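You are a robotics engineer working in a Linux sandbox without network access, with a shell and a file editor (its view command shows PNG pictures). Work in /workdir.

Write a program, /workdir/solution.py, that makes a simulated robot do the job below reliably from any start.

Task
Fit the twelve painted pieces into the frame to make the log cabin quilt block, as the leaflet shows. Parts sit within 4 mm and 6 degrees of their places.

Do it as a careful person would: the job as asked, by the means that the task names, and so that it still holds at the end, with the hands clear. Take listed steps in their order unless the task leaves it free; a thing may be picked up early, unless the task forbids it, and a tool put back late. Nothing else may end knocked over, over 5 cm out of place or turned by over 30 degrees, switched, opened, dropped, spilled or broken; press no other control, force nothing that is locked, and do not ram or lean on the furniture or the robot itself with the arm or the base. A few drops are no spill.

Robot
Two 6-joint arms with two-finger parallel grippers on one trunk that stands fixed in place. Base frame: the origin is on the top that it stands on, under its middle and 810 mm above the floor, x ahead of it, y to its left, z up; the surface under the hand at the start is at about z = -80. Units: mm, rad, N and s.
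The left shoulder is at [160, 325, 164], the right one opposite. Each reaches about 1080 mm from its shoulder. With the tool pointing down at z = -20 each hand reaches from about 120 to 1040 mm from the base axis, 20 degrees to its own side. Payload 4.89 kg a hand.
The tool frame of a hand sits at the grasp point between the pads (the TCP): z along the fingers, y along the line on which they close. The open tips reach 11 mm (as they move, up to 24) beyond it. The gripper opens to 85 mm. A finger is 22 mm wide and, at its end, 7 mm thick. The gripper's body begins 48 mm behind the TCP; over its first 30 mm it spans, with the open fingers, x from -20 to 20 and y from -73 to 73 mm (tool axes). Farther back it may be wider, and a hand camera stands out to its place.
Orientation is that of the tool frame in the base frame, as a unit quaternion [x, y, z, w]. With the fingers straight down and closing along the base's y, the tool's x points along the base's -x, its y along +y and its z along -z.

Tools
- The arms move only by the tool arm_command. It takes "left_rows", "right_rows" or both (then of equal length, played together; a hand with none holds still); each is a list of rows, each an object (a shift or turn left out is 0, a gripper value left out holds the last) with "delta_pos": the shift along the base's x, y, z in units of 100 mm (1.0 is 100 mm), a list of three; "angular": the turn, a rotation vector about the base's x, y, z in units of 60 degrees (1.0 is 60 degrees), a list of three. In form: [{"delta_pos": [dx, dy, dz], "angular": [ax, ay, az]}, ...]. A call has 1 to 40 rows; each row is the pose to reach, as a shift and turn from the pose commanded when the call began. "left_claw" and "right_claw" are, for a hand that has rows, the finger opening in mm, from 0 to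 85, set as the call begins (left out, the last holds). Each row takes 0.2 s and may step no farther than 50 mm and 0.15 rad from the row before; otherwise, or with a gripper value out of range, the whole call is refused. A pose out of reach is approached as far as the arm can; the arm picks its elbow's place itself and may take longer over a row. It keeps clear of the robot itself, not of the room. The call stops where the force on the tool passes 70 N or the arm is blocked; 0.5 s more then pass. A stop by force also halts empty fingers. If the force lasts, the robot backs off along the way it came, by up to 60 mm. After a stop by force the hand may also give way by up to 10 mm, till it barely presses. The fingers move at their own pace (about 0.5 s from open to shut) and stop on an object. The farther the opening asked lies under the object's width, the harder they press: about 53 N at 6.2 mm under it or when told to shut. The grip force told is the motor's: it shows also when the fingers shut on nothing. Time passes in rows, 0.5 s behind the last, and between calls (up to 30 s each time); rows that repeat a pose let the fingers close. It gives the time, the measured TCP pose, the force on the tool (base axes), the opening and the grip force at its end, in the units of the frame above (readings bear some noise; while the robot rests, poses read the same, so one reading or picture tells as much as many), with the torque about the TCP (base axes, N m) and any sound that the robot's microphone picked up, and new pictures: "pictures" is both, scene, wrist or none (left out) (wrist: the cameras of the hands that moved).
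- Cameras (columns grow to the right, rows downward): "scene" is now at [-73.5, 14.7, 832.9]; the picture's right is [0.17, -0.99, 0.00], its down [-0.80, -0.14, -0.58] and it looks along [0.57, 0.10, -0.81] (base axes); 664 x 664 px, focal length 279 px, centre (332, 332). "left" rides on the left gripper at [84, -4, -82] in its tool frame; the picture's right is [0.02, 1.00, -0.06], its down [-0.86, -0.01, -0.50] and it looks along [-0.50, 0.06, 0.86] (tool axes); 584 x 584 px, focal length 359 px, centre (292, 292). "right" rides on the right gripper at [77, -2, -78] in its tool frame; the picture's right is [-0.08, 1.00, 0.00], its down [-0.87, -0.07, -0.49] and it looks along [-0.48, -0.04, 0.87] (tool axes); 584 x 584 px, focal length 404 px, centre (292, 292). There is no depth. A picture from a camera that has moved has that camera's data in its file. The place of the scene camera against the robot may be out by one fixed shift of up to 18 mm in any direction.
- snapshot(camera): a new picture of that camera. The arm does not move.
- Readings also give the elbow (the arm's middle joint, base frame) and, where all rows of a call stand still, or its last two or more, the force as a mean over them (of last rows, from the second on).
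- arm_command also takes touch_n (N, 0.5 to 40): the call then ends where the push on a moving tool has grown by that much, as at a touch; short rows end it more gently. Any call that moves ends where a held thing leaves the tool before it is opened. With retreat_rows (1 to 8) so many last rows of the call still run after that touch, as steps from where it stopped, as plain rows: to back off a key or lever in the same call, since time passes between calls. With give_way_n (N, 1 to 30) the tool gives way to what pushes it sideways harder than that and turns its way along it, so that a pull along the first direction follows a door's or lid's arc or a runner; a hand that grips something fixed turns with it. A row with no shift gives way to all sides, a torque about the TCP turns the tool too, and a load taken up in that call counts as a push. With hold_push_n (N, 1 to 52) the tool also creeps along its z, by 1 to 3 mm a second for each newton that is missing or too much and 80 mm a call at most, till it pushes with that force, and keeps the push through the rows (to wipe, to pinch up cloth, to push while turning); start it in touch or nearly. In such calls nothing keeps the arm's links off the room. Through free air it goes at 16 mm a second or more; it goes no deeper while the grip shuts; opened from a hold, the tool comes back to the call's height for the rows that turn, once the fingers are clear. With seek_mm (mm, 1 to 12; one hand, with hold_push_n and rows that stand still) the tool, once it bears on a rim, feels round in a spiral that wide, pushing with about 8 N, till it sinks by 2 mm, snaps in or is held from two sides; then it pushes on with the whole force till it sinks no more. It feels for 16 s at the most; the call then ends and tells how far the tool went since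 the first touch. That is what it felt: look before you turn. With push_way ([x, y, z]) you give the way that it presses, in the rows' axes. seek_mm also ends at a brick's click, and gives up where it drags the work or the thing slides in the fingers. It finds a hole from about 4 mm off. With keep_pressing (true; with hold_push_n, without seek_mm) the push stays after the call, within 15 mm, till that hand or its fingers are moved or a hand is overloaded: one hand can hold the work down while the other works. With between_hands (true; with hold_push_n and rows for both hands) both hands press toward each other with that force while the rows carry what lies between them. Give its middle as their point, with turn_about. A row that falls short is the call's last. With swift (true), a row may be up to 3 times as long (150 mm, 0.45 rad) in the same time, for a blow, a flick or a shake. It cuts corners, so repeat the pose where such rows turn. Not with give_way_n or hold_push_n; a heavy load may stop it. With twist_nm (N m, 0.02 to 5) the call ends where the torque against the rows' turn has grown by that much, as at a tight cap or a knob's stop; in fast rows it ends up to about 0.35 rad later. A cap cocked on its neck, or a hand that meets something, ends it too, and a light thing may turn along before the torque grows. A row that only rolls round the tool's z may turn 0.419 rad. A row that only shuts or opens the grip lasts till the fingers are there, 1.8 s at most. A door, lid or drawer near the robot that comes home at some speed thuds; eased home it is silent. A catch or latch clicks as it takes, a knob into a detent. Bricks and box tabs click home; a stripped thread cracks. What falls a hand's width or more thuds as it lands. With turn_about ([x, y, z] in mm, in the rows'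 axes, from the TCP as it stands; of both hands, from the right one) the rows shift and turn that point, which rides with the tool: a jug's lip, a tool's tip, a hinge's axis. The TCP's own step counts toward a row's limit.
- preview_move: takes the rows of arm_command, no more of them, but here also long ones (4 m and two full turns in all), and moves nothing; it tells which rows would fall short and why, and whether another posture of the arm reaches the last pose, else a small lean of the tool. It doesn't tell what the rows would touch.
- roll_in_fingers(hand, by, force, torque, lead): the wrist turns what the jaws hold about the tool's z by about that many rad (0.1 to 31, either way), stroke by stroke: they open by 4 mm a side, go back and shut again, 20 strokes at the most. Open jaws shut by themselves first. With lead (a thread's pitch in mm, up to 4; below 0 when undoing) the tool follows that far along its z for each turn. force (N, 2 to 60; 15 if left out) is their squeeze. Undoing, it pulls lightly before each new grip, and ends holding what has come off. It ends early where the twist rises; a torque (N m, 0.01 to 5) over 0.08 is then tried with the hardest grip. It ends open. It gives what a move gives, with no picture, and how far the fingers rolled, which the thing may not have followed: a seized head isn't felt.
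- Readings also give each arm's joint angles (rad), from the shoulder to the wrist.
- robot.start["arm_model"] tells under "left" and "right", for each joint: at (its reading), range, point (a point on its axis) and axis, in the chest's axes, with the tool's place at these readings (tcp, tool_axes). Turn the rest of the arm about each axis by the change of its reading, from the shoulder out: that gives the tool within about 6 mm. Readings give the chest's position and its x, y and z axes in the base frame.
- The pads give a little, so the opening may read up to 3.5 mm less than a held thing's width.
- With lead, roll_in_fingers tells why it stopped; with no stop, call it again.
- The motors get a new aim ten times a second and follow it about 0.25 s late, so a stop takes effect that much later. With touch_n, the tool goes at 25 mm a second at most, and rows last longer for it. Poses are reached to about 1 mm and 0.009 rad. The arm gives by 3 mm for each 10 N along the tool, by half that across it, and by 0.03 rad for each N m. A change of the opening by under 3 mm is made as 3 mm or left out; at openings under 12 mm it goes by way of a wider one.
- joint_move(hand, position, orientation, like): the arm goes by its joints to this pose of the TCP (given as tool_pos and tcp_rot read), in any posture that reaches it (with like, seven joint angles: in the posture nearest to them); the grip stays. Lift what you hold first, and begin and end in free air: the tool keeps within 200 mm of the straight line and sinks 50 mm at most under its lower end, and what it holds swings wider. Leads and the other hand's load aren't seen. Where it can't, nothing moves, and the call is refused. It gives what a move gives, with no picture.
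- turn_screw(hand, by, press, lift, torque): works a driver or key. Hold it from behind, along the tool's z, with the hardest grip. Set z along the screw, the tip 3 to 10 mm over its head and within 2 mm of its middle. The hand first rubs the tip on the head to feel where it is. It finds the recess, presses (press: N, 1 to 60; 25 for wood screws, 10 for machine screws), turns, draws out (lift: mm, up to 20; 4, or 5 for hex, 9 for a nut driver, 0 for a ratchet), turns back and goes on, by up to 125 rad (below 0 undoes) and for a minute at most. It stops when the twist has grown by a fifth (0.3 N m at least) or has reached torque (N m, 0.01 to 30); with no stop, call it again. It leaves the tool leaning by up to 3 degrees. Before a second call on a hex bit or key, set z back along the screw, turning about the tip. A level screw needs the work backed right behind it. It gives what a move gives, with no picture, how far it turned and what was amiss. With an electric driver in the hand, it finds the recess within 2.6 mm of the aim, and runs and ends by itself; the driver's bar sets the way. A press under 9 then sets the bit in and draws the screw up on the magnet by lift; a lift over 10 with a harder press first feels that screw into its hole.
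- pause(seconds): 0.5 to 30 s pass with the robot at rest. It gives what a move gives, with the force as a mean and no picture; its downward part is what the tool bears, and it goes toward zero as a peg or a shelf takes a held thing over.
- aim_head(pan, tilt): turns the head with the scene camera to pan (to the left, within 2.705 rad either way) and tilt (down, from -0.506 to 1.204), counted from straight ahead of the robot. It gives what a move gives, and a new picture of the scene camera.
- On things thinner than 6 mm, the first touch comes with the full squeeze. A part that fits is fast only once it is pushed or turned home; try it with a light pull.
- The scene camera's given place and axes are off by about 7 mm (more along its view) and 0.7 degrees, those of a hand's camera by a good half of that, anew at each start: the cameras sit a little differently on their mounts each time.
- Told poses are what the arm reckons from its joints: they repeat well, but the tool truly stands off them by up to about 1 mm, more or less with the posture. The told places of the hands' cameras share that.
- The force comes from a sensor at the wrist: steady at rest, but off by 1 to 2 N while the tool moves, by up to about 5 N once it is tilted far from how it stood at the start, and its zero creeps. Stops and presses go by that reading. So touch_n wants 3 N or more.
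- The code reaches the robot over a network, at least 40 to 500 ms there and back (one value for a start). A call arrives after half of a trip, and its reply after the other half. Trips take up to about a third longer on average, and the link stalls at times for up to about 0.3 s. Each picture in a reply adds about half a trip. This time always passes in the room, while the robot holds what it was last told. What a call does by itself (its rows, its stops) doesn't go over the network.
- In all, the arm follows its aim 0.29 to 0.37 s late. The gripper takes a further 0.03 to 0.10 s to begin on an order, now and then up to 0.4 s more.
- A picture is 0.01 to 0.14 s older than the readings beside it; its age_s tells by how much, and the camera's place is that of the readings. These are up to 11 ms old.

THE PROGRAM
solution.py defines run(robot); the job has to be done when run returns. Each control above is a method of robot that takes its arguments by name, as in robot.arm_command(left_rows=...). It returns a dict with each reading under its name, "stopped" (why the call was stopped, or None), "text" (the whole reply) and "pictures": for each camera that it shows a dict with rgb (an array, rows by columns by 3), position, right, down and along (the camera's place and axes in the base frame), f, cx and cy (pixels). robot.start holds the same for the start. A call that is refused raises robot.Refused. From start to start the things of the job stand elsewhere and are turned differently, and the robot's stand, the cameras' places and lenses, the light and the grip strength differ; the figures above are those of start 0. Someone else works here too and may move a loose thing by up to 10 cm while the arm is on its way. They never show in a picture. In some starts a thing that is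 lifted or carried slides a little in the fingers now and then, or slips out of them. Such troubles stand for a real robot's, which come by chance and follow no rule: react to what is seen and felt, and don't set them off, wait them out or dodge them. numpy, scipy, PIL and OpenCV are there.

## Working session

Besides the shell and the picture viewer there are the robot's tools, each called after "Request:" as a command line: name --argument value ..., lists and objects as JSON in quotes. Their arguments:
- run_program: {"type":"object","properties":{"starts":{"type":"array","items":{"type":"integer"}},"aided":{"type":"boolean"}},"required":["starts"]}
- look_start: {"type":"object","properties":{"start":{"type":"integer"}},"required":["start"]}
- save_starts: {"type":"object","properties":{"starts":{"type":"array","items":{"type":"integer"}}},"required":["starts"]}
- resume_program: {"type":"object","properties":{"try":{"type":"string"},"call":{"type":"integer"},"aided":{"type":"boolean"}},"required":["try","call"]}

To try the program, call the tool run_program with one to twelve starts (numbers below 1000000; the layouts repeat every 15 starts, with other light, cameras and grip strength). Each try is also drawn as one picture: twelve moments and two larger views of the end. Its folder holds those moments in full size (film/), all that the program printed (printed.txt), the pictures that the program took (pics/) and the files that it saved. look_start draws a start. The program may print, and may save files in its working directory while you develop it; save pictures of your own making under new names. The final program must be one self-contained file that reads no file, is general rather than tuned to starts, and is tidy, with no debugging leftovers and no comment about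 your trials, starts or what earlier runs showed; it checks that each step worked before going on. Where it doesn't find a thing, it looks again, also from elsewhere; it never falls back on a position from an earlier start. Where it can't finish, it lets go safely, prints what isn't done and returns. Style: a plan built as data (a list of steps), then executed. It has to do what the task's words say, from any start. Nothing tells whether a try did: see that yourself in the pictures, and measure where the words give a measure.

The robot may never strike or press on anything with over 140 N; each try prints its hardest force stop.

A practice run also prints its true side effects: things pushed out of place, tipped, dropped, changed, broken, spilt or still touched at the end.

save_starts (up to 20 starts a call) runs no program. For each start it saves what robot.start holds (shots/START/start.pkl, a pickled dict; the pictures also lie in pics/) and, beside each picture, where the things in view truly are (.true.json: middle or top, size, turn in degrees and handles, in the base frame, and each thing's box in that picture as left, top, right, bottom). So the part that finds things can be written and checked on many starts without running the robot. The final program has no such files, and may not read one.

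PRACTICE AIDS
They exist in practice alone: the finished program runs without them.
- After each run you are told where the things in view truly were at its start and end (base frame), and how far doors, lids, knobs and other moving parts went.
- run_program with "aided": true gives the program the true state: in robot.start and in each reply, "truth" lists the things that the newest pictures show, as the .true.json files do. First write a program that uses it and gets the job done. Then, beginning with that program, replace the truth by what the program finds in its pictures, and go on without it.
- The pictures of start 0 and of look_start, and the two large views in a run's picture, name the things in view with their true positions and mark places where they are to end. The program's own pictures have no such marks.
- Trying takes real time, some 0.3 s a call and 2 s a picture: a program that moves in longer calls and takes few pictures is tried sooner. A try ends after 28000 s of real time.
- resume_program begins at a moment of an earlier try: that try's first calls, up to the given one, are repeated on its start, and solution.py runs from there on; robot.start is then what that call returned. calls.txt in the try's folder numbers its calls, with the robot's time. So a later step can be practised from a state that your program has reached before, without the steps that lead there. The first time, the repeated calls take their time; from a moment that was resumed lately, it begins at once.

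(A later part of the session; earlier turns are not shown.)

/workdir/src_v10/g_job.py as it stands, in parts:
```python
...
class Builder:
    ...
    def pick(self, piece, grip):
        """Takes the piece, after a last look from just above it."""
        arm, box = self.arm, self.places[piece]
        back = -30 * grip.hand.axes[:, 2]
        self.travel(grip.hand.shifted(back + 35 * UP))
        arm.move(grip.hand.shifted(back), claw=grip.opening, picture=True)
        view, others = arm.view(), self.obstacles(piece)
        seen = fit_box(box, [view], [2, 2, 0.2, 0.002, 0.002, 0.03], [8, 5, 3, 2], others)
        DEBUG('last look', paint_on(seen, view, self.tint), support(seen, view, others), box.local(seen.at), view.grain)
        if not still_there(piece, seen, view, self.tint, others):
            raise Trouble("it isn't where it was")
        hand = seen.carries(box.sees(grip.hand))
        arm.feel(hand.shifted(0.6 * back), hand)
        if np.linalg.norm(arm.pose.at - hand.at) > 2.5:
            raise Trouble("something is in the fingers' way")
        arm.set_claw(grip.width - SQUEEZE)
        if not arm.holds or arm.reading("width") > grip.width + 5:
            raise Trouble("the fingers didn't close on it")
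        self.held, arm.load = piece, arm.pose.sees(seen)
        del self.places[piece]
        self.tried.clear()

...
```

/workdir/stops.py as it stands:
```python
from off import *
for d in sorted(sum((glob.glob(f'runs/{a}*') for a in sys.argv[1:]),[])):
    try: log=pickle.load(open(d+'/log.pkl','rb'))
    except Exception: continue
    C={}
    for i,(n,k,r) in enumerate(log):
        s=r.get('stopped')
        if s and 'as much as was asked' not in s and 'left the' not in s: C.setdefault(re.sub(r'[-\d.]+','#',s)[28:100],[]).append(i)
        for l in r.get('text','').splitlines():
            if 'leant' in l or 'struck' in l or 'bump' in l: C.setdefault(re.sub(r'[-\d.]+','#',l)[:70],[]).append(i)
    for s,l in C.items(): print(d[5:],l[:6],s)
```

```bash
cd /workdir && cat src/f_grip.py
```

```text
# ---------------------------------------------------------------- grips

GRIP_DEPTH = 4.4    # the fingers hold only so much of a piece, which lets it sink below the rim beside its neighbours
SIDE_DEPTH = 5.6    # and so much of one on its side, which leaves them room to tip it over
SQUEEZE = 4.2       # they close to this much under its width: a firm hold, with little to fling a piece that slips
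HOLDS = [(5.0, 10.0), (2.5, 7.5), (2.0, GRIP_DEPTH)]        # room beside the pads, and the depth of other grips
STRAIGHT = [(0.0, 0.0)]
LEANING = list(product(np.radians(np.arange(-60, 61, 10)), np.radians([0, -8, 8, -14, 14, -20, 20])))   # pitch, roll


@dataclass(frozen=True)
class Grip:
    hand: Pose
    width: float        # of the piece between the pads
    opening: float
    square: bool        # straight from above and across a piece that lies flat, so that it can go into the frame


def clearance(points, obstacles):
    return min(box.distance(points).min() for box in obstacles)


def grips(box, arm, obstacles, leans):
    """The grips on a box that the arm can reach with the fingers clear, the best first."""
    obstacles = [other for other in obstacles if other.distance(box.at) < 250]
    options = []
    for quarter in range(4):
        length, width = 2 * np.roll(box.half[:2], quarter)
        base = box.turned(UP * quarter * np.pi / 2)
        twist = abs(wrap(bearing(base.axes[:, 0]) - bearing(box.at - arm.base)))
        alongs = [along for along in np.arange(-80, 81, 8.0) if abs(along) < length / 2 - 7 and width < 78]
        across = not box.on_side and box.tilt < 0.001 and width < 1.1 * length
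        for along, (pitch, roll), (margin, depth) in product(alongs, leans, HOLDS):
            square = across and not pitch and not roll and abs(along) < 0.2 * length + 3
            cost = (abs(along) + 2 * max(length / 2 + along - 80, 0)) / 40 + 0.05 * twist - depth / 6
            depth = GRIP_DEPTH if square else min(depth, SIDE_DEPTH) if box.on_side else depth
            options.append((cost + 2 * abs(pitch) + 8 * abs(roll) + 3 * (not square),
                            base, width, along, pitch, roll, margin, depth, square))
    for _, base, width, along, pitch, roll, margin, depth, square in sorted(options, key=lambda option: option[0]):
        axes = turn([roll, 0, 0]) @ turn([0, pitch, 0]) @ hand_axes(0)
        opening = min(width + 2 * margin + 8 * abs(roll), 85)
        tips = gripper_outline(opening)[:, :2] - [0, 0, tip_reach(width)]
        deepest = 2 * box.half[2] - 2 + (tips @ axes.T)[..., 2].min()
        least = GRIP_DEPTH + abs(roll) * (width / 2 + 3)        # so that the higher finger gets a hold, too
        tip = np.array([along, -np.tan(roll) * 3, box.half[2] - min(max(depth, least), deepest)])
        hand = base.carries(Pose(tip - axes[:, 2] * tip_reach(width), axes))
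        if arm.posture(hand) and clearance(hand.world(gripper_outline(opening)), obstacles) > margin / 2 - 0.5:
            if all(arm.room(hand.shifted(way)) > 8 for way in (0, -40 * hand.axes[:, 2], 60 * UP)):
                yield Grip(hand, width, opening, square)


def finger_tips_on(box, arm, obstacles, leans):
    """The most upright pose in which the shut fingers can press on the middle of a box; None if there is none."""
    slants = [0.0] if leans == STRAIGHT else np.arange(-0.8, 0.81, 0.16)
    ways = product(slants, slants, (0, 0.8, -0.8, 1.6, -1.6, 2.4, -2.4))
    for x, y, twist in sorted(ways, key=lambda way: np.hypot(*way[:2]) + 0.03 * abs(way[2])):
        axes = hand_axes(bearing(box.at - arm.base) + twist, (x, y, 0))
        tips = gripper_outline(0)[:, 0] @ axes.T
        hand = Pose(box.top - tips[tips[..., 2] < tips[..., 2].min() + 1].mean(0), axes)
        if min(arm.room(hand), arm.room(hand.shifted(50 * UP))) > 8:
            if clearance(hand.world(gripper_outline(0)[:, 2:]), [box, *obstacles]) > 1:
                return hand
    return None
```

```bash
cd /workdir && sed -i 's/box.local(seen.at), view.grain)/box.local(seen.at))/' src/g_job.py && cat t81.py && diff <(cat src_v10/*.py) <(cat src/*.py); ./mk.sh && time python3 t81.py
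```

```text
import syn2, off
from syn2 import *
for s in range(15):
    E=[]; off.DEBUG=lambda *a: E.append(' '.join(map(str,a[1:]))) if a[0]=='grip' and not a[2] else None
    r=one(s); print(r[1:3],r[4:],E)
257,258c257,258
<                 (elbow, 0.3 * elbow + 0.7 * cap, 62, 10),
<                 (0.3 * elbow + 0.7 * cap, 0.1 * elbow + 0.9 * cap, 53, 4),
---
>                 (elbow, (elbow + cap) / 2, 60, 7),
>                 ((elbow + cap) / 2, 0.07 * elbow + 0.93 * cap, 51, 9),
1116c1116,1117
<         tip = np.array([along, -np.tan(roll) * 3, box.half[2] - min(depth, deepest)])
---
>         least = GRIP_DEPTH + abs(roll) * (width / 2 + 3)        # so that the higher finger gets a hold, too
>         tip = np.array([along, -np.tan(roll) * 3, box.half[2] - min(max(depth, least), deepest)])
1155c1156
<         self.tried = Counter()  # how often a piece was nudged or dragged since the hand last took one
---
>         self.tried = Counter()  # how often each way of moving a piece was tried since the hand last carried one
1335a1337
>         DEBUG('grip', PIECES.index(piece), bool(grip.square), (box.local(grip.hand.world([0, 0, tip_reach(grip.width)])) - box.half * UP).round(1), np.degrees(np.arcsin(box.sees(grip.hand).axes[:2, 2])).round(), round(grip.width), round(arm.room(grip.hand)))
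1340c1342
<         DEBUG('last look', paint_on(seen, view, self.tint), support(seen, view, others), box.local(seen.at), view.grain)
---
>         DEBUG('last look', paint_on(seen, view, self.tint), support(seen, view, others), box.local(seen.at))
1352d1353
<         self.tried.clear()
1384a1386
>         self.tried.clear()
1486a1489,1495
>     def bring_out(self, piece):
>         """Gets a piece that lies awkwardly into the open: by carrying it, or by dragging it where that fails."""
>         self.tried["bring out", piece] += 1
>         ways = (self.set_aside, self.drag) if self.tried["bring out", piece] % 3 else (self.drag, self.set_aside)
>         if not any(way(piece, leans) for leans in (STRAIGHT, LEANING) for way in ways):
>             raise Trouble("the fingers can't get at it")
> 
1583,1584c1592,1593
<         elif not any(way(piece, leans) for leans in (STRAIGHT, LEANING) for way in (self.set_aside, self.drag)):
<             raise Trouble("the fingers can't get at it")
---
>         else:
>             self.bring_out(piece)
1753 solution.py
(0, 'ok') ({}, {}) ['4 False [  0.   0. -10.] [20. -0.] 22 31', '5 False [-0.   0.4 -6.6] [30. -7.] 22 12']
(1, 'ok') ({}, {}) ['2 False [ -8.  -0. -10.] [30.  0.] 23 10', '7 False [-40.   0. -10.] [0. 0.] 23 42', '11 False [-56.   0. -10.] [0. 0.] 23 55']
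(2, 'ok') ({}, {}) ['5 False [ 8.   1.1 -9.7] [ -0. -20.] 25 11', '8 False [ 16.   0. -10.] [-30.   0.] 25 11', '11 False [ 40.  -0. -10.] [0. 0.] 25 57']
(3, 'ok') ({}, {}) ['5 False [  0.   0. -10.] [-20.   0.] 22 10', '7 False [ 48.   0. -10.] [0. 0.] 22 39', '11 False [ 24.  -0. -10.] [-20.   0.] 22 31']
(4, 'ok') ({'NEG follow<travel<pick -1.00': 1}, {}) ['4 False [  0.   0. -10.] [-30.   0.] 23 10', '11 False [-48.  -0. -10.] [0. 0.] 23 44']
(5, 'ok') ({}, {}) ['8 False [  0.   0. -10.] [20. -0.] 25 10', '11 False [-8.   0.  -5.6] [0. 0.] 19 41']
(6, 'ok') ({}, {}) ['8 False [-32.   0. -10.] [0. 0.] 22 43', '11 False [48.   1.1 -4.1] [-20. -19.] 22 33']
(7, 'ok') ({'NEG follow<travel<pick -1.00': 1}, {}) ['5 False [ -0.    0.7 -10. ] [  0. -14.] 24 9', '8 False [-24.  -0. -10.] [10.  0.] 24 23', '11 False [ 16.   0. -10.] [-30.   0.] 24 11']
(8, 'ok') ({}, {}) ['4 False [  8.  -0. -10.] [-10.   0.] 23 9', '5 False [  0.   0. -10.] [30. -0.] 23 10', '8 False [  0.    0.4 -10. ] [ 0. -8.] 23 52', '11 False [  0.   0. -10.] [-20.   0.] 23 23']
(9, 'ok') ({}, {}) ['8 False [  8.    0.4 -10. ] [-10.  -8.] 24 52', '11 False [-64.   0. -10.] [0. 0.] 24 45']
(10, 'ok') ({}, {}) ['5 False [-32.  -0. -10.] [0. 0.] 22 50', '8 False [ -8.  -0. -10.] [10.  0.] 22 31']
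(11, 'ok') ({'NEG follow<travel<pick -1.00': 1}, {}) ['4 False [-24.    0.7  -6. ] [ 30. -12.] 24 13', '5 False [-16.   0. -10.] [30. -0.] 24 11', '11 False [ 72.  -0. -10.] [0. 0.] 24 40']
(12, 'ok') ({}, {}) ['5 False [ 0.   0.7 -7.7] [-20. -13.] 24 33', '11 False [  8.  -0. -10.] [-30.   0.] 24 11']
(13, 'ok') ({}, {}) ['4 False [  0.   0. -10.] [ 0. 10.] 70 21']
(14, 'ok') ({}, {}) ['4 False [  0.   0. -10.] [10.  0.] 24 53', '7 False [  0.  -0. -10.] [20. -0.] 24 29']
real	0m27.876s
user	0m28.015s
sys	0m0.036s
```

```bash
cd /workdir && cat src/a_head.py src/b_arm.py
```

```text
"""Fits the twelve painted pieces into the frame to make the log cabin block.

One hand finds the frame, calibrates its camera on it and surveys the pieces. Round by round, as the
leaflet shows, it takes each piece by its top edge, slides it against the growing block and sets it down.
Lengths are in mm and angles in rad. Sizes of the kit are nominal and are multiplied by the measured scale.
"""
from collections import Counter
from contextlib import suppress
from dataclasses import dataclass, replace
from itertools import islice, product, takewhile

import cv2
import numpy as np
from scipy import ndimage
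from scipy.spatial import ConvexHull
from scipy.spatial.transform import Rotation

UNIT, PLAY, THICK, BEVEL = 24.0, 0.5, 18.0, 0.3
RIM_IN, RIM_OUT, JIG_OUT = 84.6, 102.0, 115.0       # half widths
RIM_TOP, TABLE_TOP = 7.0, -13.0                     # heights over the frame's floor
FINGER = 22.0                                       # a finger's width
ROUGH_TOP = -45.0                                   # about where the centre square's top is, before it is measured
HIGH = 270.0                                        # a TCP height that clears everything on the table
FAR = 1500.0                                        # farther than the arm reaches

UP = np.array([0.0, 0.0, 1.0])
EAST, SOUTH, WEST, NORTH = SIDES = (1, 0), (0, -1), (-1, 0), (0, 1)     # in the frame, with its hanger to the north


@dataclass(frozen=True)
class Piece:
    name: str
    units: int      # its length
    blue: bool
    side: tuple     # the side of the block that it is laid against
    slot: tuple     # its middle, in units from the centre square


PIECES = [
    Piece("white square", 1, False, EAST, (1, 0)),
    Piece("white strip", 2, False, SOUTH, (0.5, -1)),
    Piece("short light blue strip", 2, True, WEST, (-1, -0.5)),
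    Piece("long light blue strip", 3, True, NORTH, (0, 1)),
    Piece("short cream strip", 3, False, EAST, (2, 0)),
    Piece("long cream strip", 4, False, SOUTH, (0.5, -2)),
    Piece("short blue strip", 4, True, WEST, (-2, -0.5)),
    Piece("long blue strip", 5, True, NORTH, (0, 2)),
    Piece("short grey strip", 5, False, EAST, (3, 0)),
    Piece("long grey strip", 6, False, SOUTH, (0.5, -3)),
    Piece("short navy strip", 6, True, WEST, (-3, -0.5)),
    Piece("long navy strip", 7, True, NORTH, (0, 3)),
]


class Trouble(Exception):
    """Something did not work, and may be tried again."""


class Impossible(Exception):
    """The job can't be finished."""


# ---------------------------------------------------------------- geometry

def turn(vector):
    return cv2.Rodrigues(np.asarray(vector, float))[0]


def turn_vector(matrix):
    return Rotation.from_matrix(matrix).as_rotvec()


def unit(v):
    return v / np.maximum(np.linalg.norm(v, axis=-1, keepdims=True), 1e-9)


def heading(angle):
    return np.array([np.cos(angle), np.sin(angle), 0.0])


def bearing(v):
    return np.arctan2(v[1], v[0])


def wrap(angle, period=2 * np.pi):
    return (angle + period / 2) % period - period / 2


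def swing(a, b):
    """The shortest turn, as a vector, that takes direction a to direction b."""
    axis = np.cross(a, b)
    return unit(axis) * np.arctan2(np.linalg.norm(axis), a @ b)


@dataclass(frozen=True)
class Pose:
    at: np.ndarray
    axes: np.ndarray

    def world(self, points):
        return np.asarray(points, float) @ self.axes.T + self.at

    def local(self, points):
        return (points - self.at) @ self.axes

    def shifted(self, by):
        return replace(self, at=self.at + by)

    def carries(self, other):
        """A pose given in this one's axes, in the base frame."""
        return replace(other, at=self.world(other.at), axes=self.axes @ other.axes)

    def sees(self, other):
        """A pose given in the base frame, in this one's axes."""
        return replace(other, at=self.local(other.at), axes=self.axes.T @ other.axes)

    def holder(self, load):
        """Where the tool stands when a load, given in the tool's axes, is in this pose."""
        axes = self.axes @ load.axes.T
        return Pose(self.at - axes @ load.at, axes)

    def turned(self, vector):
        """Turned about its own axes."""
        return replace(self, axes=self.axes @ turn(vector))


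@dataclass(frozen=True)
class Box(Pose):
    """A cuboid with x along its length and z up."""
    half: np.ndarray

    @property
    def top(self):
        return self.world([0, 0, self.half[2]])

    @property
    def tilt(self):
        return np.arccos(min(1.0, self.axes[2, 2]))

    @property
    def on_side(self):
        return self.half[2] > self.half[1]

    def flat_on(self, level):
        """Laid flat on a surface at this height."""
        return Box(np.r_[self.top[:2], level + self.half[2]], turn(UP * bearing(self.axes[:, 0])), self.half)

    def corners(self):
        return self.world(np.array(list(product((-1, 1), repeat=3))) * self.half)

    def footprint(self, margin=0.0):
        """Points that cover its underside and a margin around it."""
        x, y = self.half[:2] + margin
        return self.world(list(product(np.linspace(-x, x, 15), np.linspace(-y, y, 5), [-self.half[2]])))

    def distance(self, points):
        """How far points lie outside; below zero inside."""
        beyond = np.abs(self.local(points)) - self.half
        return np.linalg.norm(np.maximum(beyond, 0), axis=-1) + np.minimum(beyond.max(-1), 0)

    def headroom(self, points):
        """How far the lowest of those points that are over it or close beside it stands above it."""
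        heights = self.corners()[:, 2]
        levels = np.linspace(heights.min(), heights.max(), 4)[:, None, None] * UP
        close = self.distance(points * [1, 1, 0] + levels).min(0) < 15
        return points[close, 2].min(initial=np.inf) - heights.max()

    def hides(self, eye, points):
        """Which of the points the box hides from the eye."""
        start = self.local(points)
        ray = self.local(eye) - start + 1e-9
        a, b = (-self.half - start) / ray, (self.half - start) / ray
        return np.maximum(np.minimum(a, b).max(-1), 0) < np.maximum(a, b).min(-1)


def between(a, b, share):
    return Pose(a.at + share * (b.at - a.at), turn(share * turn_vector(b.axes @ a.axes.T)) @ a.axes)


def hand_axes(yaw, lean=(0.0, 0.0, 0.0)):
    """The tool pointing down with its camera looking toward yaw, then leant by a turn vector."""
    return turn(lean) @ turn(UP * yaw) @ np.diag([-1.0, 1.0, -1.0])


def yaw_and_lean(axes):
    lean = swing(-UP, axes[:, 2])
    return bearing(turn(-lean) @ -axes[:, 0]), lean


def tip_reach(opening):
    """How far the finger tips stand beyond the TCP."""
    return np.interp(opening, [0, 15, 25, 35, 50, 65, 75, 85], [23.7, 24.0, 23.7, 22.9, 20.9, 17.4, 14.3, 10.7])


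def gripper_outline(opening):
    """Corners of cross sections through the gripper, in the tool's axes, by finger and from the tip back."""
    pad, tip = opening / 2, tip_reach(opening)
    cuts = [(11, pad, pad + 7, tip), (11, pad, pad + 12, tip - 8), (11, pad, pad + 16, tip - 16),
            (13, pad, pad + 20, tip - 38), (20, pad, pad + 29, tip - 44), (20, pad / 3, 65, -52),
            (29, 0, 65, -56), (37, 0, 65, -85)]
    return np.array([[[(s * x, side * y, z) for y in ys for s in (-1, 0, 1)] for x, *ys, z in cuts]
                     for side in (-1, 1)])
# ---------------------------------------------------------------- the arm

class Arm:
    """One arm: what it can reach without touching anything, and its moves."""

    def __init__(self, robot, side):
        self.robot, self.side, self.reply = robot, side, robot.start
        model = robot.start["arm_model"][side]
        joints, across = np.array(model["point"]), np.array(model["axis"][1])
        self.base = joints[0] + robot.start["chest position"]
        self.links = [np.linalg.norm(np.cross(joints[i + 1] - joints[i], across)) for i in (2, 3)]
        self.links.append(abs((joints[6] - joints[5]) @ model["axis"][5]))
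        self.offsets = [(joints[i] - joints[0]) @ across for i in (1, 5)]
        self.hand_length = abs((model["tcp"] - joints[5]) @ model["axis"][6])
        self.aim = self.pose
        self.mount = np.zeros(8)    # the camera's shift and turn against its given place, and the hand's tilt
        self.leaflet = None
        self.furniture = []         # boxes that only the gripper may come near
        self.load = None            # the held piece's box, in the tool's axes

    def reading(self, name):
        return self.reply[f"{self.side}_{name}"]

    @property
    def pose(self):
        return Pose(np.array(self.reading("tool_pos")), Rotation.from_quat(self.reading("tcp_rot")).as_matrix())

    @property
    def holds(self):
        return self.reading("finger_force") > 8 and self.reading("width") > 10

    def posture(self, pose):
        """The arm's heading, the wrist's roll and balls (x, y, z, radius) around the arm; None out of reach."""
        upper, fore, wrist = self.links
        upper_aside, hand_aside = self.offsets
        tool = pose.axes[:, 2]
        hub = pose.at - self.hand_length * tool
        radius = np.linalg.norm((hub - self.base)[:2])
        if radius < 230:
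            return None
        swivel = bearing(hub - self.base) - np.arcsin(hand_aside / radius)
        ahead, across = heading(swivel), heading(swivel + np.pi / 2)
        link = unit(np.cross(tool, across))
        knuckle = hub - wrist * link - hand_aside * across
        span = np.linalg.norm(knuckle - self.base)
        roll = np.arctan2(np.cross(link, pose.axes[:, 0]) @ tool, -link @ pose.axes[:, 0])
        if not 170 < span < upper + fore - 4 or abs(roll) > 2.97:
            return None
        rise = np.arctan2((knuckle - self.base)[2], (knuckle - self.base) @ ahead)
        rise += np.arccos((upper ** 2 + span ** 2 - fore ** 2) / (2 * upper * span))
        elbow = self.base + upper * (np.cos(rise) * ahead + np.sin(rise) * UP)
        cap = knuckle - 0.15 * hand_aside * across
        rods = [(self.base + upper_aside * across, elbow + upper_aside * across, 62, 8),
                (elbow, elbow + upper_aside * across, 68, 3),
                (elbow, (elbow + cap) / 2, 60, 7),
                ((elbow + cap) / 2, 0.07 * elbow + 0.93 * cap, 51, 9),
                (cap, knuckle + hand_aside * across, 50, 5),
                (hub - (wrist + 25) * link, hub, 50, 4),
                (hub - 25 * tool, pose.world([0, 0, -90]), 46, 6),
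                (pose.world([50, 0, -105]), pose.world([88, 0, -92]), 34, 2),
                (pose.world([0, -48, -55]), pose.world([0, 48, -55]), 27, 4),
                (pose.world([0, -22, -5]), pose.world([0, 22, -5]), 18, 3)]
        balls = np.vstack([np.linspace([*a, size], [*b, size], n) for a, b, size, n in rods])
        return swivel, roll, balls

    def room(self, pose):
        """The arm's least distance to the leaflet and the furniture; below zero where the pose won't do."""
        posture = self.posture(pose)
        if posture is None:
            return -1.0
        centres, sizes = posture[2][:, :3], posture[2][:, 3]
        behind_gripper = np.linalg.norm(centres - pose.at, axis=1) > 80
        gaps = [(box.distance(centres) - sizes)[behind_gripper].min() for box in self.furniture]
        if self.leaflet is not None:
            gaps.append((self.leaflet.distance(centres) - sizes).min())
            if self.load is not None:
                gaps.append(self.leaflet.distance(pose.carries(self.load).corners()).min() + 8)
        return min(gaps, default=np.inf)

    def line(self, start, goal, step=40.0):
        """Poses from start to goal, easing in and out, rolling the way that the wrist allows."""
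        (yaw, lean), (end_yaw, end_lean) = yaw_and_lean(start.axes), yaw_and_lean(goal.axes)
        a, b = self.posture(start), self.posture(goal)
        rolled = b[0] + b[1] - a[0] - a[1] if a and b else 0.0
        by = rolled + wrap(end_yaw - yaw - rolled)
        count = max(np.linalg.norm(goal.at - start.at) / step, (abs(by) + np.linalg.norm(end_lean - lean)) / 0.14)
        paces = [0.4] + [1.0] * int(count + 0.2) + [0.4] if count > 0.4 else [1.0]
        return [Pose(start.at + t * (goal.at - start.at), hand_axes(yaw + t * by, lean + t * (end_lean - lean)))
                for t in np.cumsum(paces) / sum(paces)]

    def play(self, poses, claw=None, picture=False, **options):
        """Runs through the poses and settles. Tells whether the arm got to the end unstopped."""
        poses = poses + poses[-1:]
        if claw is not None:
            options[f"{self.side}_claw"] = float(claw)
        while poses:
            count = 40
            if any(np.linalg.norm(turn_vector(p.axes @ self.aim.axes.T)) > 2.9 for p in poses[:40]):
                count = 20
            batch, poses = poses[:count], poses[count:]
            options[f"{self.side}_rows"] = [
                {"delta_pos": ((p.at - self.aim.at) / 100).tolist(),
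                 "angular": (turn_vector(p.axes @ self.aim.axes.T) / (np.pi / 3)).tolist()} for p in batch]
            self.reply = self.robot.arm_command(pictures="wrist" if picture and not poses else "none", **options)
            self.aim = self.stopped_at([self.aim, *batch]) if self.reply["stopped"] else batch[-1]
            astray = np.linalg.norm(self.pose.at - self.aim.at) > 6
            self.aim = between(self.aim, self.pose, 1.0 if astray else 0.15)
            if self.load is not None and not self.holds:
                raise Trouble("it slipped out of the fingers")
            if astray or self.reply["stopped"]:
                return False
        return True

    def stopped_at(self, path):
        """After a touch, the commanded pose is the one on the path nearest to the tool."""
        if "the measured one" in self.reply["stopped"]:
            return self.pose
        at = self.pose.at
        steps = [(a, b, b.at - a.at) for a, b in zip(path, path[1:])]
        nearest = [between(a, b, np.clip((at - a.at) @ way / max(way @ way, 1e-9), 0, 1)) for a, b, way in steps]
        return min(nearest, key=lambda pose: np.linalg.norm(pose.at - at))

    def move(self, *goals, step=40.0, **options):
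        poses = [self.aim]
        for goal in goals:
            poses += self.line(poses[-1], goal, step)
        return self.play(poses[1:], **options)

    def feel(self, *goals, step=3.0, force=4.0):
        """Moves slowly until the hand touches something. Tells whether it did."""
        return not self.move(*goals, step=step, touch_n=force)

    def set_claw(self, opening, **options):
        self.play([self.aim] * 3, claw=opening, **options)

    def route(self, start, goal, hub, step):
        """Poses through free air: straight if that is clear, else by way of the hub, where the hand may turn."""
        upright = [hand_axes(yaw_and_lean(pose.axes)[0]) for pose in (start, goal)]
        ways = [[]]
        for at in (hub, hub + 55 * UP, hub + 155 * UP):
            ways += [[Pose(at, goal.axes)], [Pose(at, start.axes)], [Pose(at, axes) for axes in upright],
                     [Pose(at, hand_axes(bearing(hub - self.base)))]]
        wanted = min(self.room(start), self.room(goal), 23.0) - 3
        best, most = None, -np.inf
        for way in ways:
            stops = [start, *way, goal]
            poses = [pose for a, b in zip(stops, stops[1:]) for pose in self.line(a, b, step)]
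            room = min(self.room(pose) for pose in poses)
            if room > most:
                best, most = poses, room
            if room >= max(wanted, 0):
                break
        if most < min(wanted, 0):
            raise Trouble("there is no clear way for the arm")
        return best

    def follow(self, poses, **options):
        if not self.play(poses, **options):
            raise Trouble(f"the arm was held up ({self.reply['stopped']})")

    def view(self):
        """The hand camera's picture of this moment."""
        if self.side not in self.reply["pictures"]:
            self.play([self.aim], picture=True)
        return View(self.reply["pictures"][self.side], self.mount, self.pose, self.reading("width"))
```

Request:
run_program --starts '[30002,103]' --aided true

```text
start 30002: the program ran to its end; ended at 649 s after 230 calls; force stops 0; side effects: none; picture: runs/036_start30002/film.png
truly, at the start (base frame, mm): painted square middle [709.0, -387.0, -68.0], turned -25.0 degrees; painted strip middle [382.0, -383.0, -68.0], turned 140.0 degrees; painted strip middle [939.0, -332.0, -68.0], turned 132.0 degrees; painted strip middle [403.0, -206.0, -68.0], turned -163.0 degrees; painted strip middle [841.0, -81.0, -68.0], turned -18.0 degrees; painted strip middle [1034.0, -372.0, -68.0], turned -115.0 degrees; painted strip middle [428.0, -81.0, -68.0], turned 32.0 degrees; painted strip middle [888.0, -265.0, -68.0], turned -175.0 degrees; painted strip middle [1044.0, -69.0, -68.0], turned -1.0 degrees; painted strip middle [389.0, -148.0, -68.0], turned -178.0 degrees; painted strip middle [486.0, -337.0, -68.0], turned 72.0 degrees; painted strip middle [978.0, -178.0, -68.0], turned 168.0 degrees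; block leaflet middle [603.0, -559.0, 57.0], turned -167.0 degrees; block frame middle [667.0, -231.0, -59.0], turned -178.0 degrees
truly, at the end (base frame, mm): painted square middle [640.0, -217.0, -54.0], turned 2.0 degrees; painted strip middle [652.0, -191.0, -54.0], turned -178.0 degrees; painted strip middle [690.0, -203.0, -54.0], turned 92.0 degrees; painted strip middle [666.0, -241.0, -54.0], turned -178.0 degrees; painted strip middle [615.0, -217.0, -54.0], turned -88.0 degrees; painted strip middle [651.0, -166.0, -54.0], turned -179.0 degrees; painted strip middle [715.0, -201.0, -54.0], turned 92.0 degrees; painted strip middle [666.0, -266.0, -54.0], turned -178.0 degrees; painted strip middle [588.0, -218.0, -54.0], turned 92.0 degrees; painted strip middle [649.0, -139.0, -54.0], turned -178.0 degrees; painted strip middle [740.0, -200.0, -54.0], turned 92.0 degrees; painted strip middle [668.0, -291.0, -54.0], turned -178.0 degrees; block frame middle [666.0, -230.0, -59.0], turned -178.0 degrees; block leaflet middle [603.0, -559.0, 57.0], turned -167.0 degrees
[229] The block is complete.

start 103: the program ran to its end; ended at 670 s after 219 calls; force stops 0; side effects: none; picture: runs/036_start103/film.png
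truly, at the start (base frame, mm): painted square middle [459.0, -250.0, -66.0], turned 147.0 degrees; painted strip middle [667.0, -408.0, -66.0], turned 88.0 degrees; painted strip middle [664.0, -78.0, -66.0], turned 61.0 degrees; painted strip middle [329.0, -90.0, -66.0], turned -11.0 degrees; painted strip middle [895.0, -428.0, -66.0], turned 166.0 degrees; painted strip middle [793.0, -325.0, -66.0], turned 178.0 degrees; painted strip middle [422.0, -117.0, -66.0], turned -116.0 degrees; painted strip middle [776.0, -389.0, -66.0], turned 177.0 degrees; painted strip middle [830.0, -99.0, -66.0], turned 18.0 degrees; painted strip middle [300.0, -166.0, -66.0], turned 172.0 degrees; painted strip middle [375.0, -370.0, -66.0], turned -169.0 degrees; painted strip middle [845.0, -206.0, -66.0], turned -180.0 degrees; block leaflet middle [533.0, -552.0, 67.0], turned 180.0 degrees; block frame middle [617.0, -238.0, -58.0], turned 179.0 degrees
truly, at the end (base frame, mm): painted square middle [593.0, -225.0, -53.0], turned 178.0 degrees; painted strip middle [605.0, -202.0, -53.0], turned 178.0 degrees; painted strip middle [640.0, -214.0, -53.0], turned 88.0 degrees; painted strip middle [615.0, -248.0, -53.0], turned -2.0 degrees; painted strip middle [569.0, -223.0, -53.0], turned -92.0 degrees; painted strip middle [605.0, -178.0, -53.0], turned 178.0 degrees; painted strip middle [663.0, -214.0, -53.0], turned -92.0 degrees; painted strip middle [614.0, -271.0, -53.0], turned 178.0 degrees; painted strip middle [545.0, -222.0, -53.0], turned 88.0 degrees; painted strip middle [606.0, -154.0, -53.0], turned 178.0 degrees; painted strip middle [686.0, -215.0, -53.0], turned -92.0 degrees; painted strip middle [614.0, -294.0, -53.0], turned 178.0 degrees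; block frame middle [616.0, -238.0, -58.0], turned 179.0 degrees; block leaflet middle [533.0, -552.0, 67.0], turned 180.0 degrees
[218] The block is complete.
```

```bash
cd /workdir && python3 stops.py 036; grep -n -E "Fitting|Trying|grip .* False|dragged" runs/036_*/printed.txt; cat t78.py | head -40
```

```text
from off import *
rows=[]
for d in sorted(glob.glob('runs/0[123]*')):
    try: log=pickle.load(open(d+'/log.pkl','rb')); st=pickle.load(open(d+'/state.pkl','rb'))
    except Exception: continue
    side=st['side']
    if 'arm_model' not in log[0][2]: continue
    T=[t for n,k,r in log for t in r.get('truth') or [] if t['name']=='block leaflet']
    if not T: continue
    t=T[0]; L=Box(*st['leaflet'])
    north=heading(np.radians(t['yaw'])+np.pi/2); north*=np.sign(north@L.axes[:,1]); x=np.cross(north,UP)
    axes=np.c_[x,north,UP]@turn([np.pi/3,0,0]); foot=np.array(t['centre'])-north*t['size'][1]/2; foot[2]=t['foot_top_z'][0]+4
    h=(t['foot_top_z'][1]-foot[2])/np.sin(np.pi/3)/2
    TL=Box(foot+axes@[0,h,-110],axes,np.array([t['size'][0]/2,h,110]))
    class Rb: start=log[0][2]
    arm=Arm(Rb,side); best=[]
    for i,(n,k,r) in enumerate(log):
        if side+'_tool_pos' not in r: continue
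        p=arm.posture(pose_of(r,side))
        if p is None: continue
        B=p[2]; old=(TL.distance(B[11:23,:3])-46).min()
        rod=np.linspace(B[8,:3],B[23,:3],24); new=(TL.distance(rod)-52).min()
        lean=[l for l in r.get('text','').splitlines() if 'leant' in l]
        best.append((round(new),round(old),round((TL.distance(B[:,:3])-B[:,3]).min()),int((TL.distance(rod)).argmin()),i,lean))
    best.sort(); rows.append((best[0],d[5:]))
    for b in best[1:]:
        if b[-1]: rows.append((b,d[5:]))
for r in sorted(rows)[:45]: print(r)
```

View /workdir/runs/036_start30002/film.png

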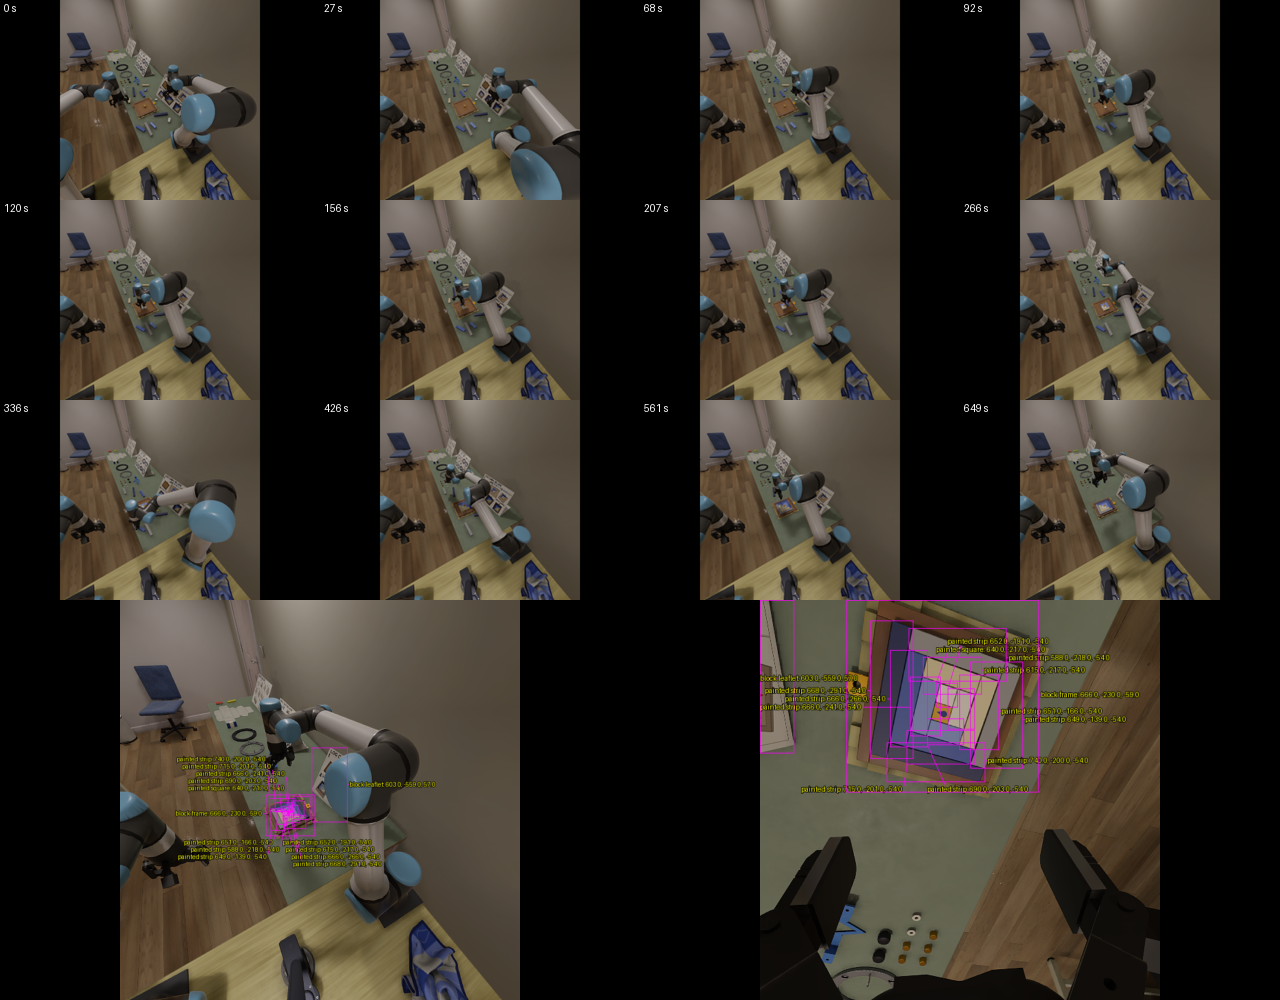

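```bash
cd /workdir && ls runs/036_*; cat stops.py; cat dev_tail.py; head -c 600 runs/036_start30002/printed.txt
```

```text
runs/036_start103:
calls.txt
debug.txt
film
film.png
log.pkl
pics
printed.txt
solution.py
state.pkl

runs/036_start30002:
calls.txt
debug.txt
film
film.png
log.pkl
pics
printed.txt
solution.py
state.pkl
from off import *
for d in sorted(sum((glob.glob(f'runs/{a}*') for a in sys.argv[1:]),[])):
    try: log=pickle.load(open(d+'/log.pkl','rb'))
    except Exception: continue
    C={}
    for i,(n,k,r) in enumerate(log):
        s=r.get('stopped')
        if s and 'as much as was asked' not in s and 'left the' not in s: C.setdefault(re.sub(r'[-\d.]+','#',s)[28:100],[]).append(i)
        for l in r.get('text','').splitlines():
            if 'leant' in l or 'struck' in l or 'bump' in l: C.setdefault(re.sub(r'[-\d.]+','#',l)[:70],[]).append(i)
    for s,l in C.items(): print(d[5:],l[:6],s)


INJECT = 0.0
RESUME = None
class _Log:
    def __init__(s, robot):
        s._r = robot; s.log = [('start', {}, robot.start)]; s.start = robot.start; s.Refused = robot.Refused
    def __getattr__(s, n):
        f = getattr(s._r, n)
        def g(**k):
            r = f(**k); keep = dict(r)
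            keep['pictures'] = {c: {**{a: b for a, b in p.items() if a != 'rgb'}, 'png': cv2.imencode('.png', p['rgb'])[1]} for c, p in r['pictures'].items()}
            s.log.append((n, k, keep))
            for l in r['text'].splitlines():
                if 'leant on' in l or 'was blocked' in l: print('!!', l)
            return r
        return g
_run = run
_B = []
_init = Builder.__init__
def _init2(s, r): _init(s, r); _B.append(s)
Builder.__init__ = _init2
_play = Arm.play
_rng = np.random.default_rng()
def _play2(s, poses, claw=None, picture=False, **o):
    if INJECT and s.load is not None and picture and len(poses) > 3 and _rng.random() < INJECT:
        n = max(1, len(poses) - int(_rng.integers(0, 9)))
        _play(s, poses[:n])
        DEBUG('== test drop', _B[0].held.name, _B[0].frame.local(s.pose.at))
        return _play(s, poses[n:n + 3] or poses[-1:], claw=s.reading('width') + 6, picture=picture, **o)
    return _play(s, poses, claw, picture, **o)
Arm.play = _play2
_inspect = Builder.inspect
_S = {}
def _state(b):
    t = lambda x: (x.at, x.axes, x.half)
    return dict(frame=(b.frame.at, b.frame.axes, b.frame.scale), mount=b.arm.mount, tint=b.tint, side=b.arm.side, leaflet=t(b.arm.leaflet),
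                seated={PIECES.index(p): t(x) for p, x in b.seated.items()}, places={PIECES.index(p): t(x) for p, x in b.places.items()})
def _inspect2(b, piece, *a):
    _S[len(b.robot.log)] = dict(_state(b), piece=piece and PIECES.index(piece))
    n = _inspect(b, piece, *a)
    if n < 2 and piece: DEBUG('  inspect', piece.name, n, b.frame.local(a[0]), a[1])
    return n
Builder.inspect = _inspect2
def run(robot):
    import pickle, builtins, time, traceback
    r = _Log(robot)
    dbg = open('debug.txt', 'w')
    def both(*a):
        builtins.print(f'[{len(r.log)-1}]', *(str(x)[:110] for x in a)); DEBUG('**', *(str(x)[:160] for x in a))
    globals()['print'] = both
    globals()['DEBUG'] = lambda *a: builtins.print(f'[{len(r.log)-1}]', *(round(x, 3) if isinstance(x, float) else x for x in a), file=dbg, flush=True)
    np.set_printoptions(precision=2, suppress=True, linewidth=170)
    if RESUME:
        d = '/workdir/runs/' + RESUME[0]; H = pickle.load(open(d + '/state.pkl', 'rb'))['history']; st = H[min(k for k in H if k > RESUME[1])]
        log = pickle.load(open(d + '/log.pkl', 'rb')); side = st['side']
        def restore(b):
            b.arm = b.arms[side == 'right']; b.arm.mount = st['mount']; b.arm.leaflet = Box(*st['leaflet']); b.frame = Frame(*st['frame']); b.tint = st['tint']
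            b.seated = {PIECES[i]: Box(*x) for i, x in st['seated'].items()}; b.places = {PIECES[i]: Box(*x) for i, x in st['places'].items()}
            vs = [View(dict(q['pictures'][side], rgb=cv2.imdecode(q['pictures'][side]['png'], 1)), b.arm.mount, Pose(np.array(q[side + '_tool_pos']), Rotation.from_quat(q[side + '_tcp_rot']).as_matrix()), q[side + '_width']) for n, k, q in log[1:20] if side in q['pictures']][1:8]
            b.note_table(Table(b.frame, vs, b.tint, [Box(*x) for x in H[min(H)]['places'].values()]))
        r.start = {**log[0][2], **r.start}
        PLAN[:4] = [('restore', restore)]
    try:
        _run(r)
    except Exception:
        DEBUG('**', traceback.format_exc()); raise
    finally:
        b = _B[0]
        truth = r.snapshot(camera='scene').get('truth') or []
        pickle.dump(r.log, open('log.pkl', 'wb'))
        if b.arm and b.arm.leaflet:
            pickle.dump(dict(_state(b), history=_S), open('state.pkl', 'wb'))
            errs = []
            for p in PIECES:
                slot = b.frame.slot(p)
                ts = [t for t in truth if t['name'].startswith('painted') and round(t['size'][0] / b.frame.scale / 24) == p.units]
                t = min(ts, key=lambda t: np.linalg.norm(slot.at - t['centre']), default=None)
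                if t: errs.append((np.linalg.norm(slot.at - t['centre']), abs(np.degrees(wrap(np.radians(t['yaw']) - bearing(slot.axes[:, 0]), np.pi / 2))), t['tilt']))
            if errs: DEBUG('** RESULT', len(errs), 'mm', np.array(errs)[:, 0].round(1), 'deg', np.array(errs)[:, 1].max().round(1), 'tilts', sorted(set(e[2] for e in errs)), 'cpu', round(time.process_time()), 't', r.log[-2][2]['time_s'])
[229] The block is complete.
```

```bash
cd /workdir && grep -E "\*\*|grip .* False|dragged" runs/036_*/debug.txt | cut -c1-220; sed -i "s#runs/0\[123\]\*#runs/03[16]*#" t78.py; python3 t78.py | head
```

```text
runs/036_start103/debug.txt:[84] grip 4 False [  0.   0. -10.] [ 0. 10.] 70 21
runs/036_start103/debug.txt:[218] ** The block is complete.
runs/036_start103/debug.txt:[219] ** RESULT 12 mm [0.8 1.  0.5 0.9 0.9 1.  0.8 1.5 1.5 0.6 1.2 1.5] deg 0.6 tilts [0] cpu 82 t 669.7
runs/036_start30002/debug.txt:[93] grip 5 False [ 8.   1.1 -9.4] [ -0. -20.] 25 11
runs/036_start30002/debug.txt:[148] grip 8 False [ 16.   0. -10.] [-30.   0.] 25 11
runs/036_start30002/debug.txt:[201] grip 11 False [ 40.   0. -10.] [0. 0.] 25 57
runs/036_start30002/debug.txt:[229] ** The block is complete.
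runs/036_start30002/debug.txt:[230] ** RESULT 12 mm [0.6 0.7 0.7 0.5 1.3 0.9 0.7 1.3 0.9 1.  1.2 1.6] deg 1.1 tilts [0] cpu 63 t 648.3
((1, 14, -3, 23, 103, ['the right forearm leant on something, up to 7 N']), '031_start103')
((33, 48, 13, 23, 97, []), '036_start30002')
((37, 51, 10, 23, 98, []), '036_start103')
((39, 49, 27, 23, 118, []), '031_start116')
((52, 61, 37, 23, 132, []), '031_start115')
((54, 71, 8, 23, 89, []), '031_start9008')
((57, 70, 30, 23, 268, []), '031_start114')
((62, 75, 27, 23, 147, []), '031_start109')
((67, 80, 40, 23, 150, []), '031_start102')
((341, 360, 46, 23, 133, []), '031_start104')
```

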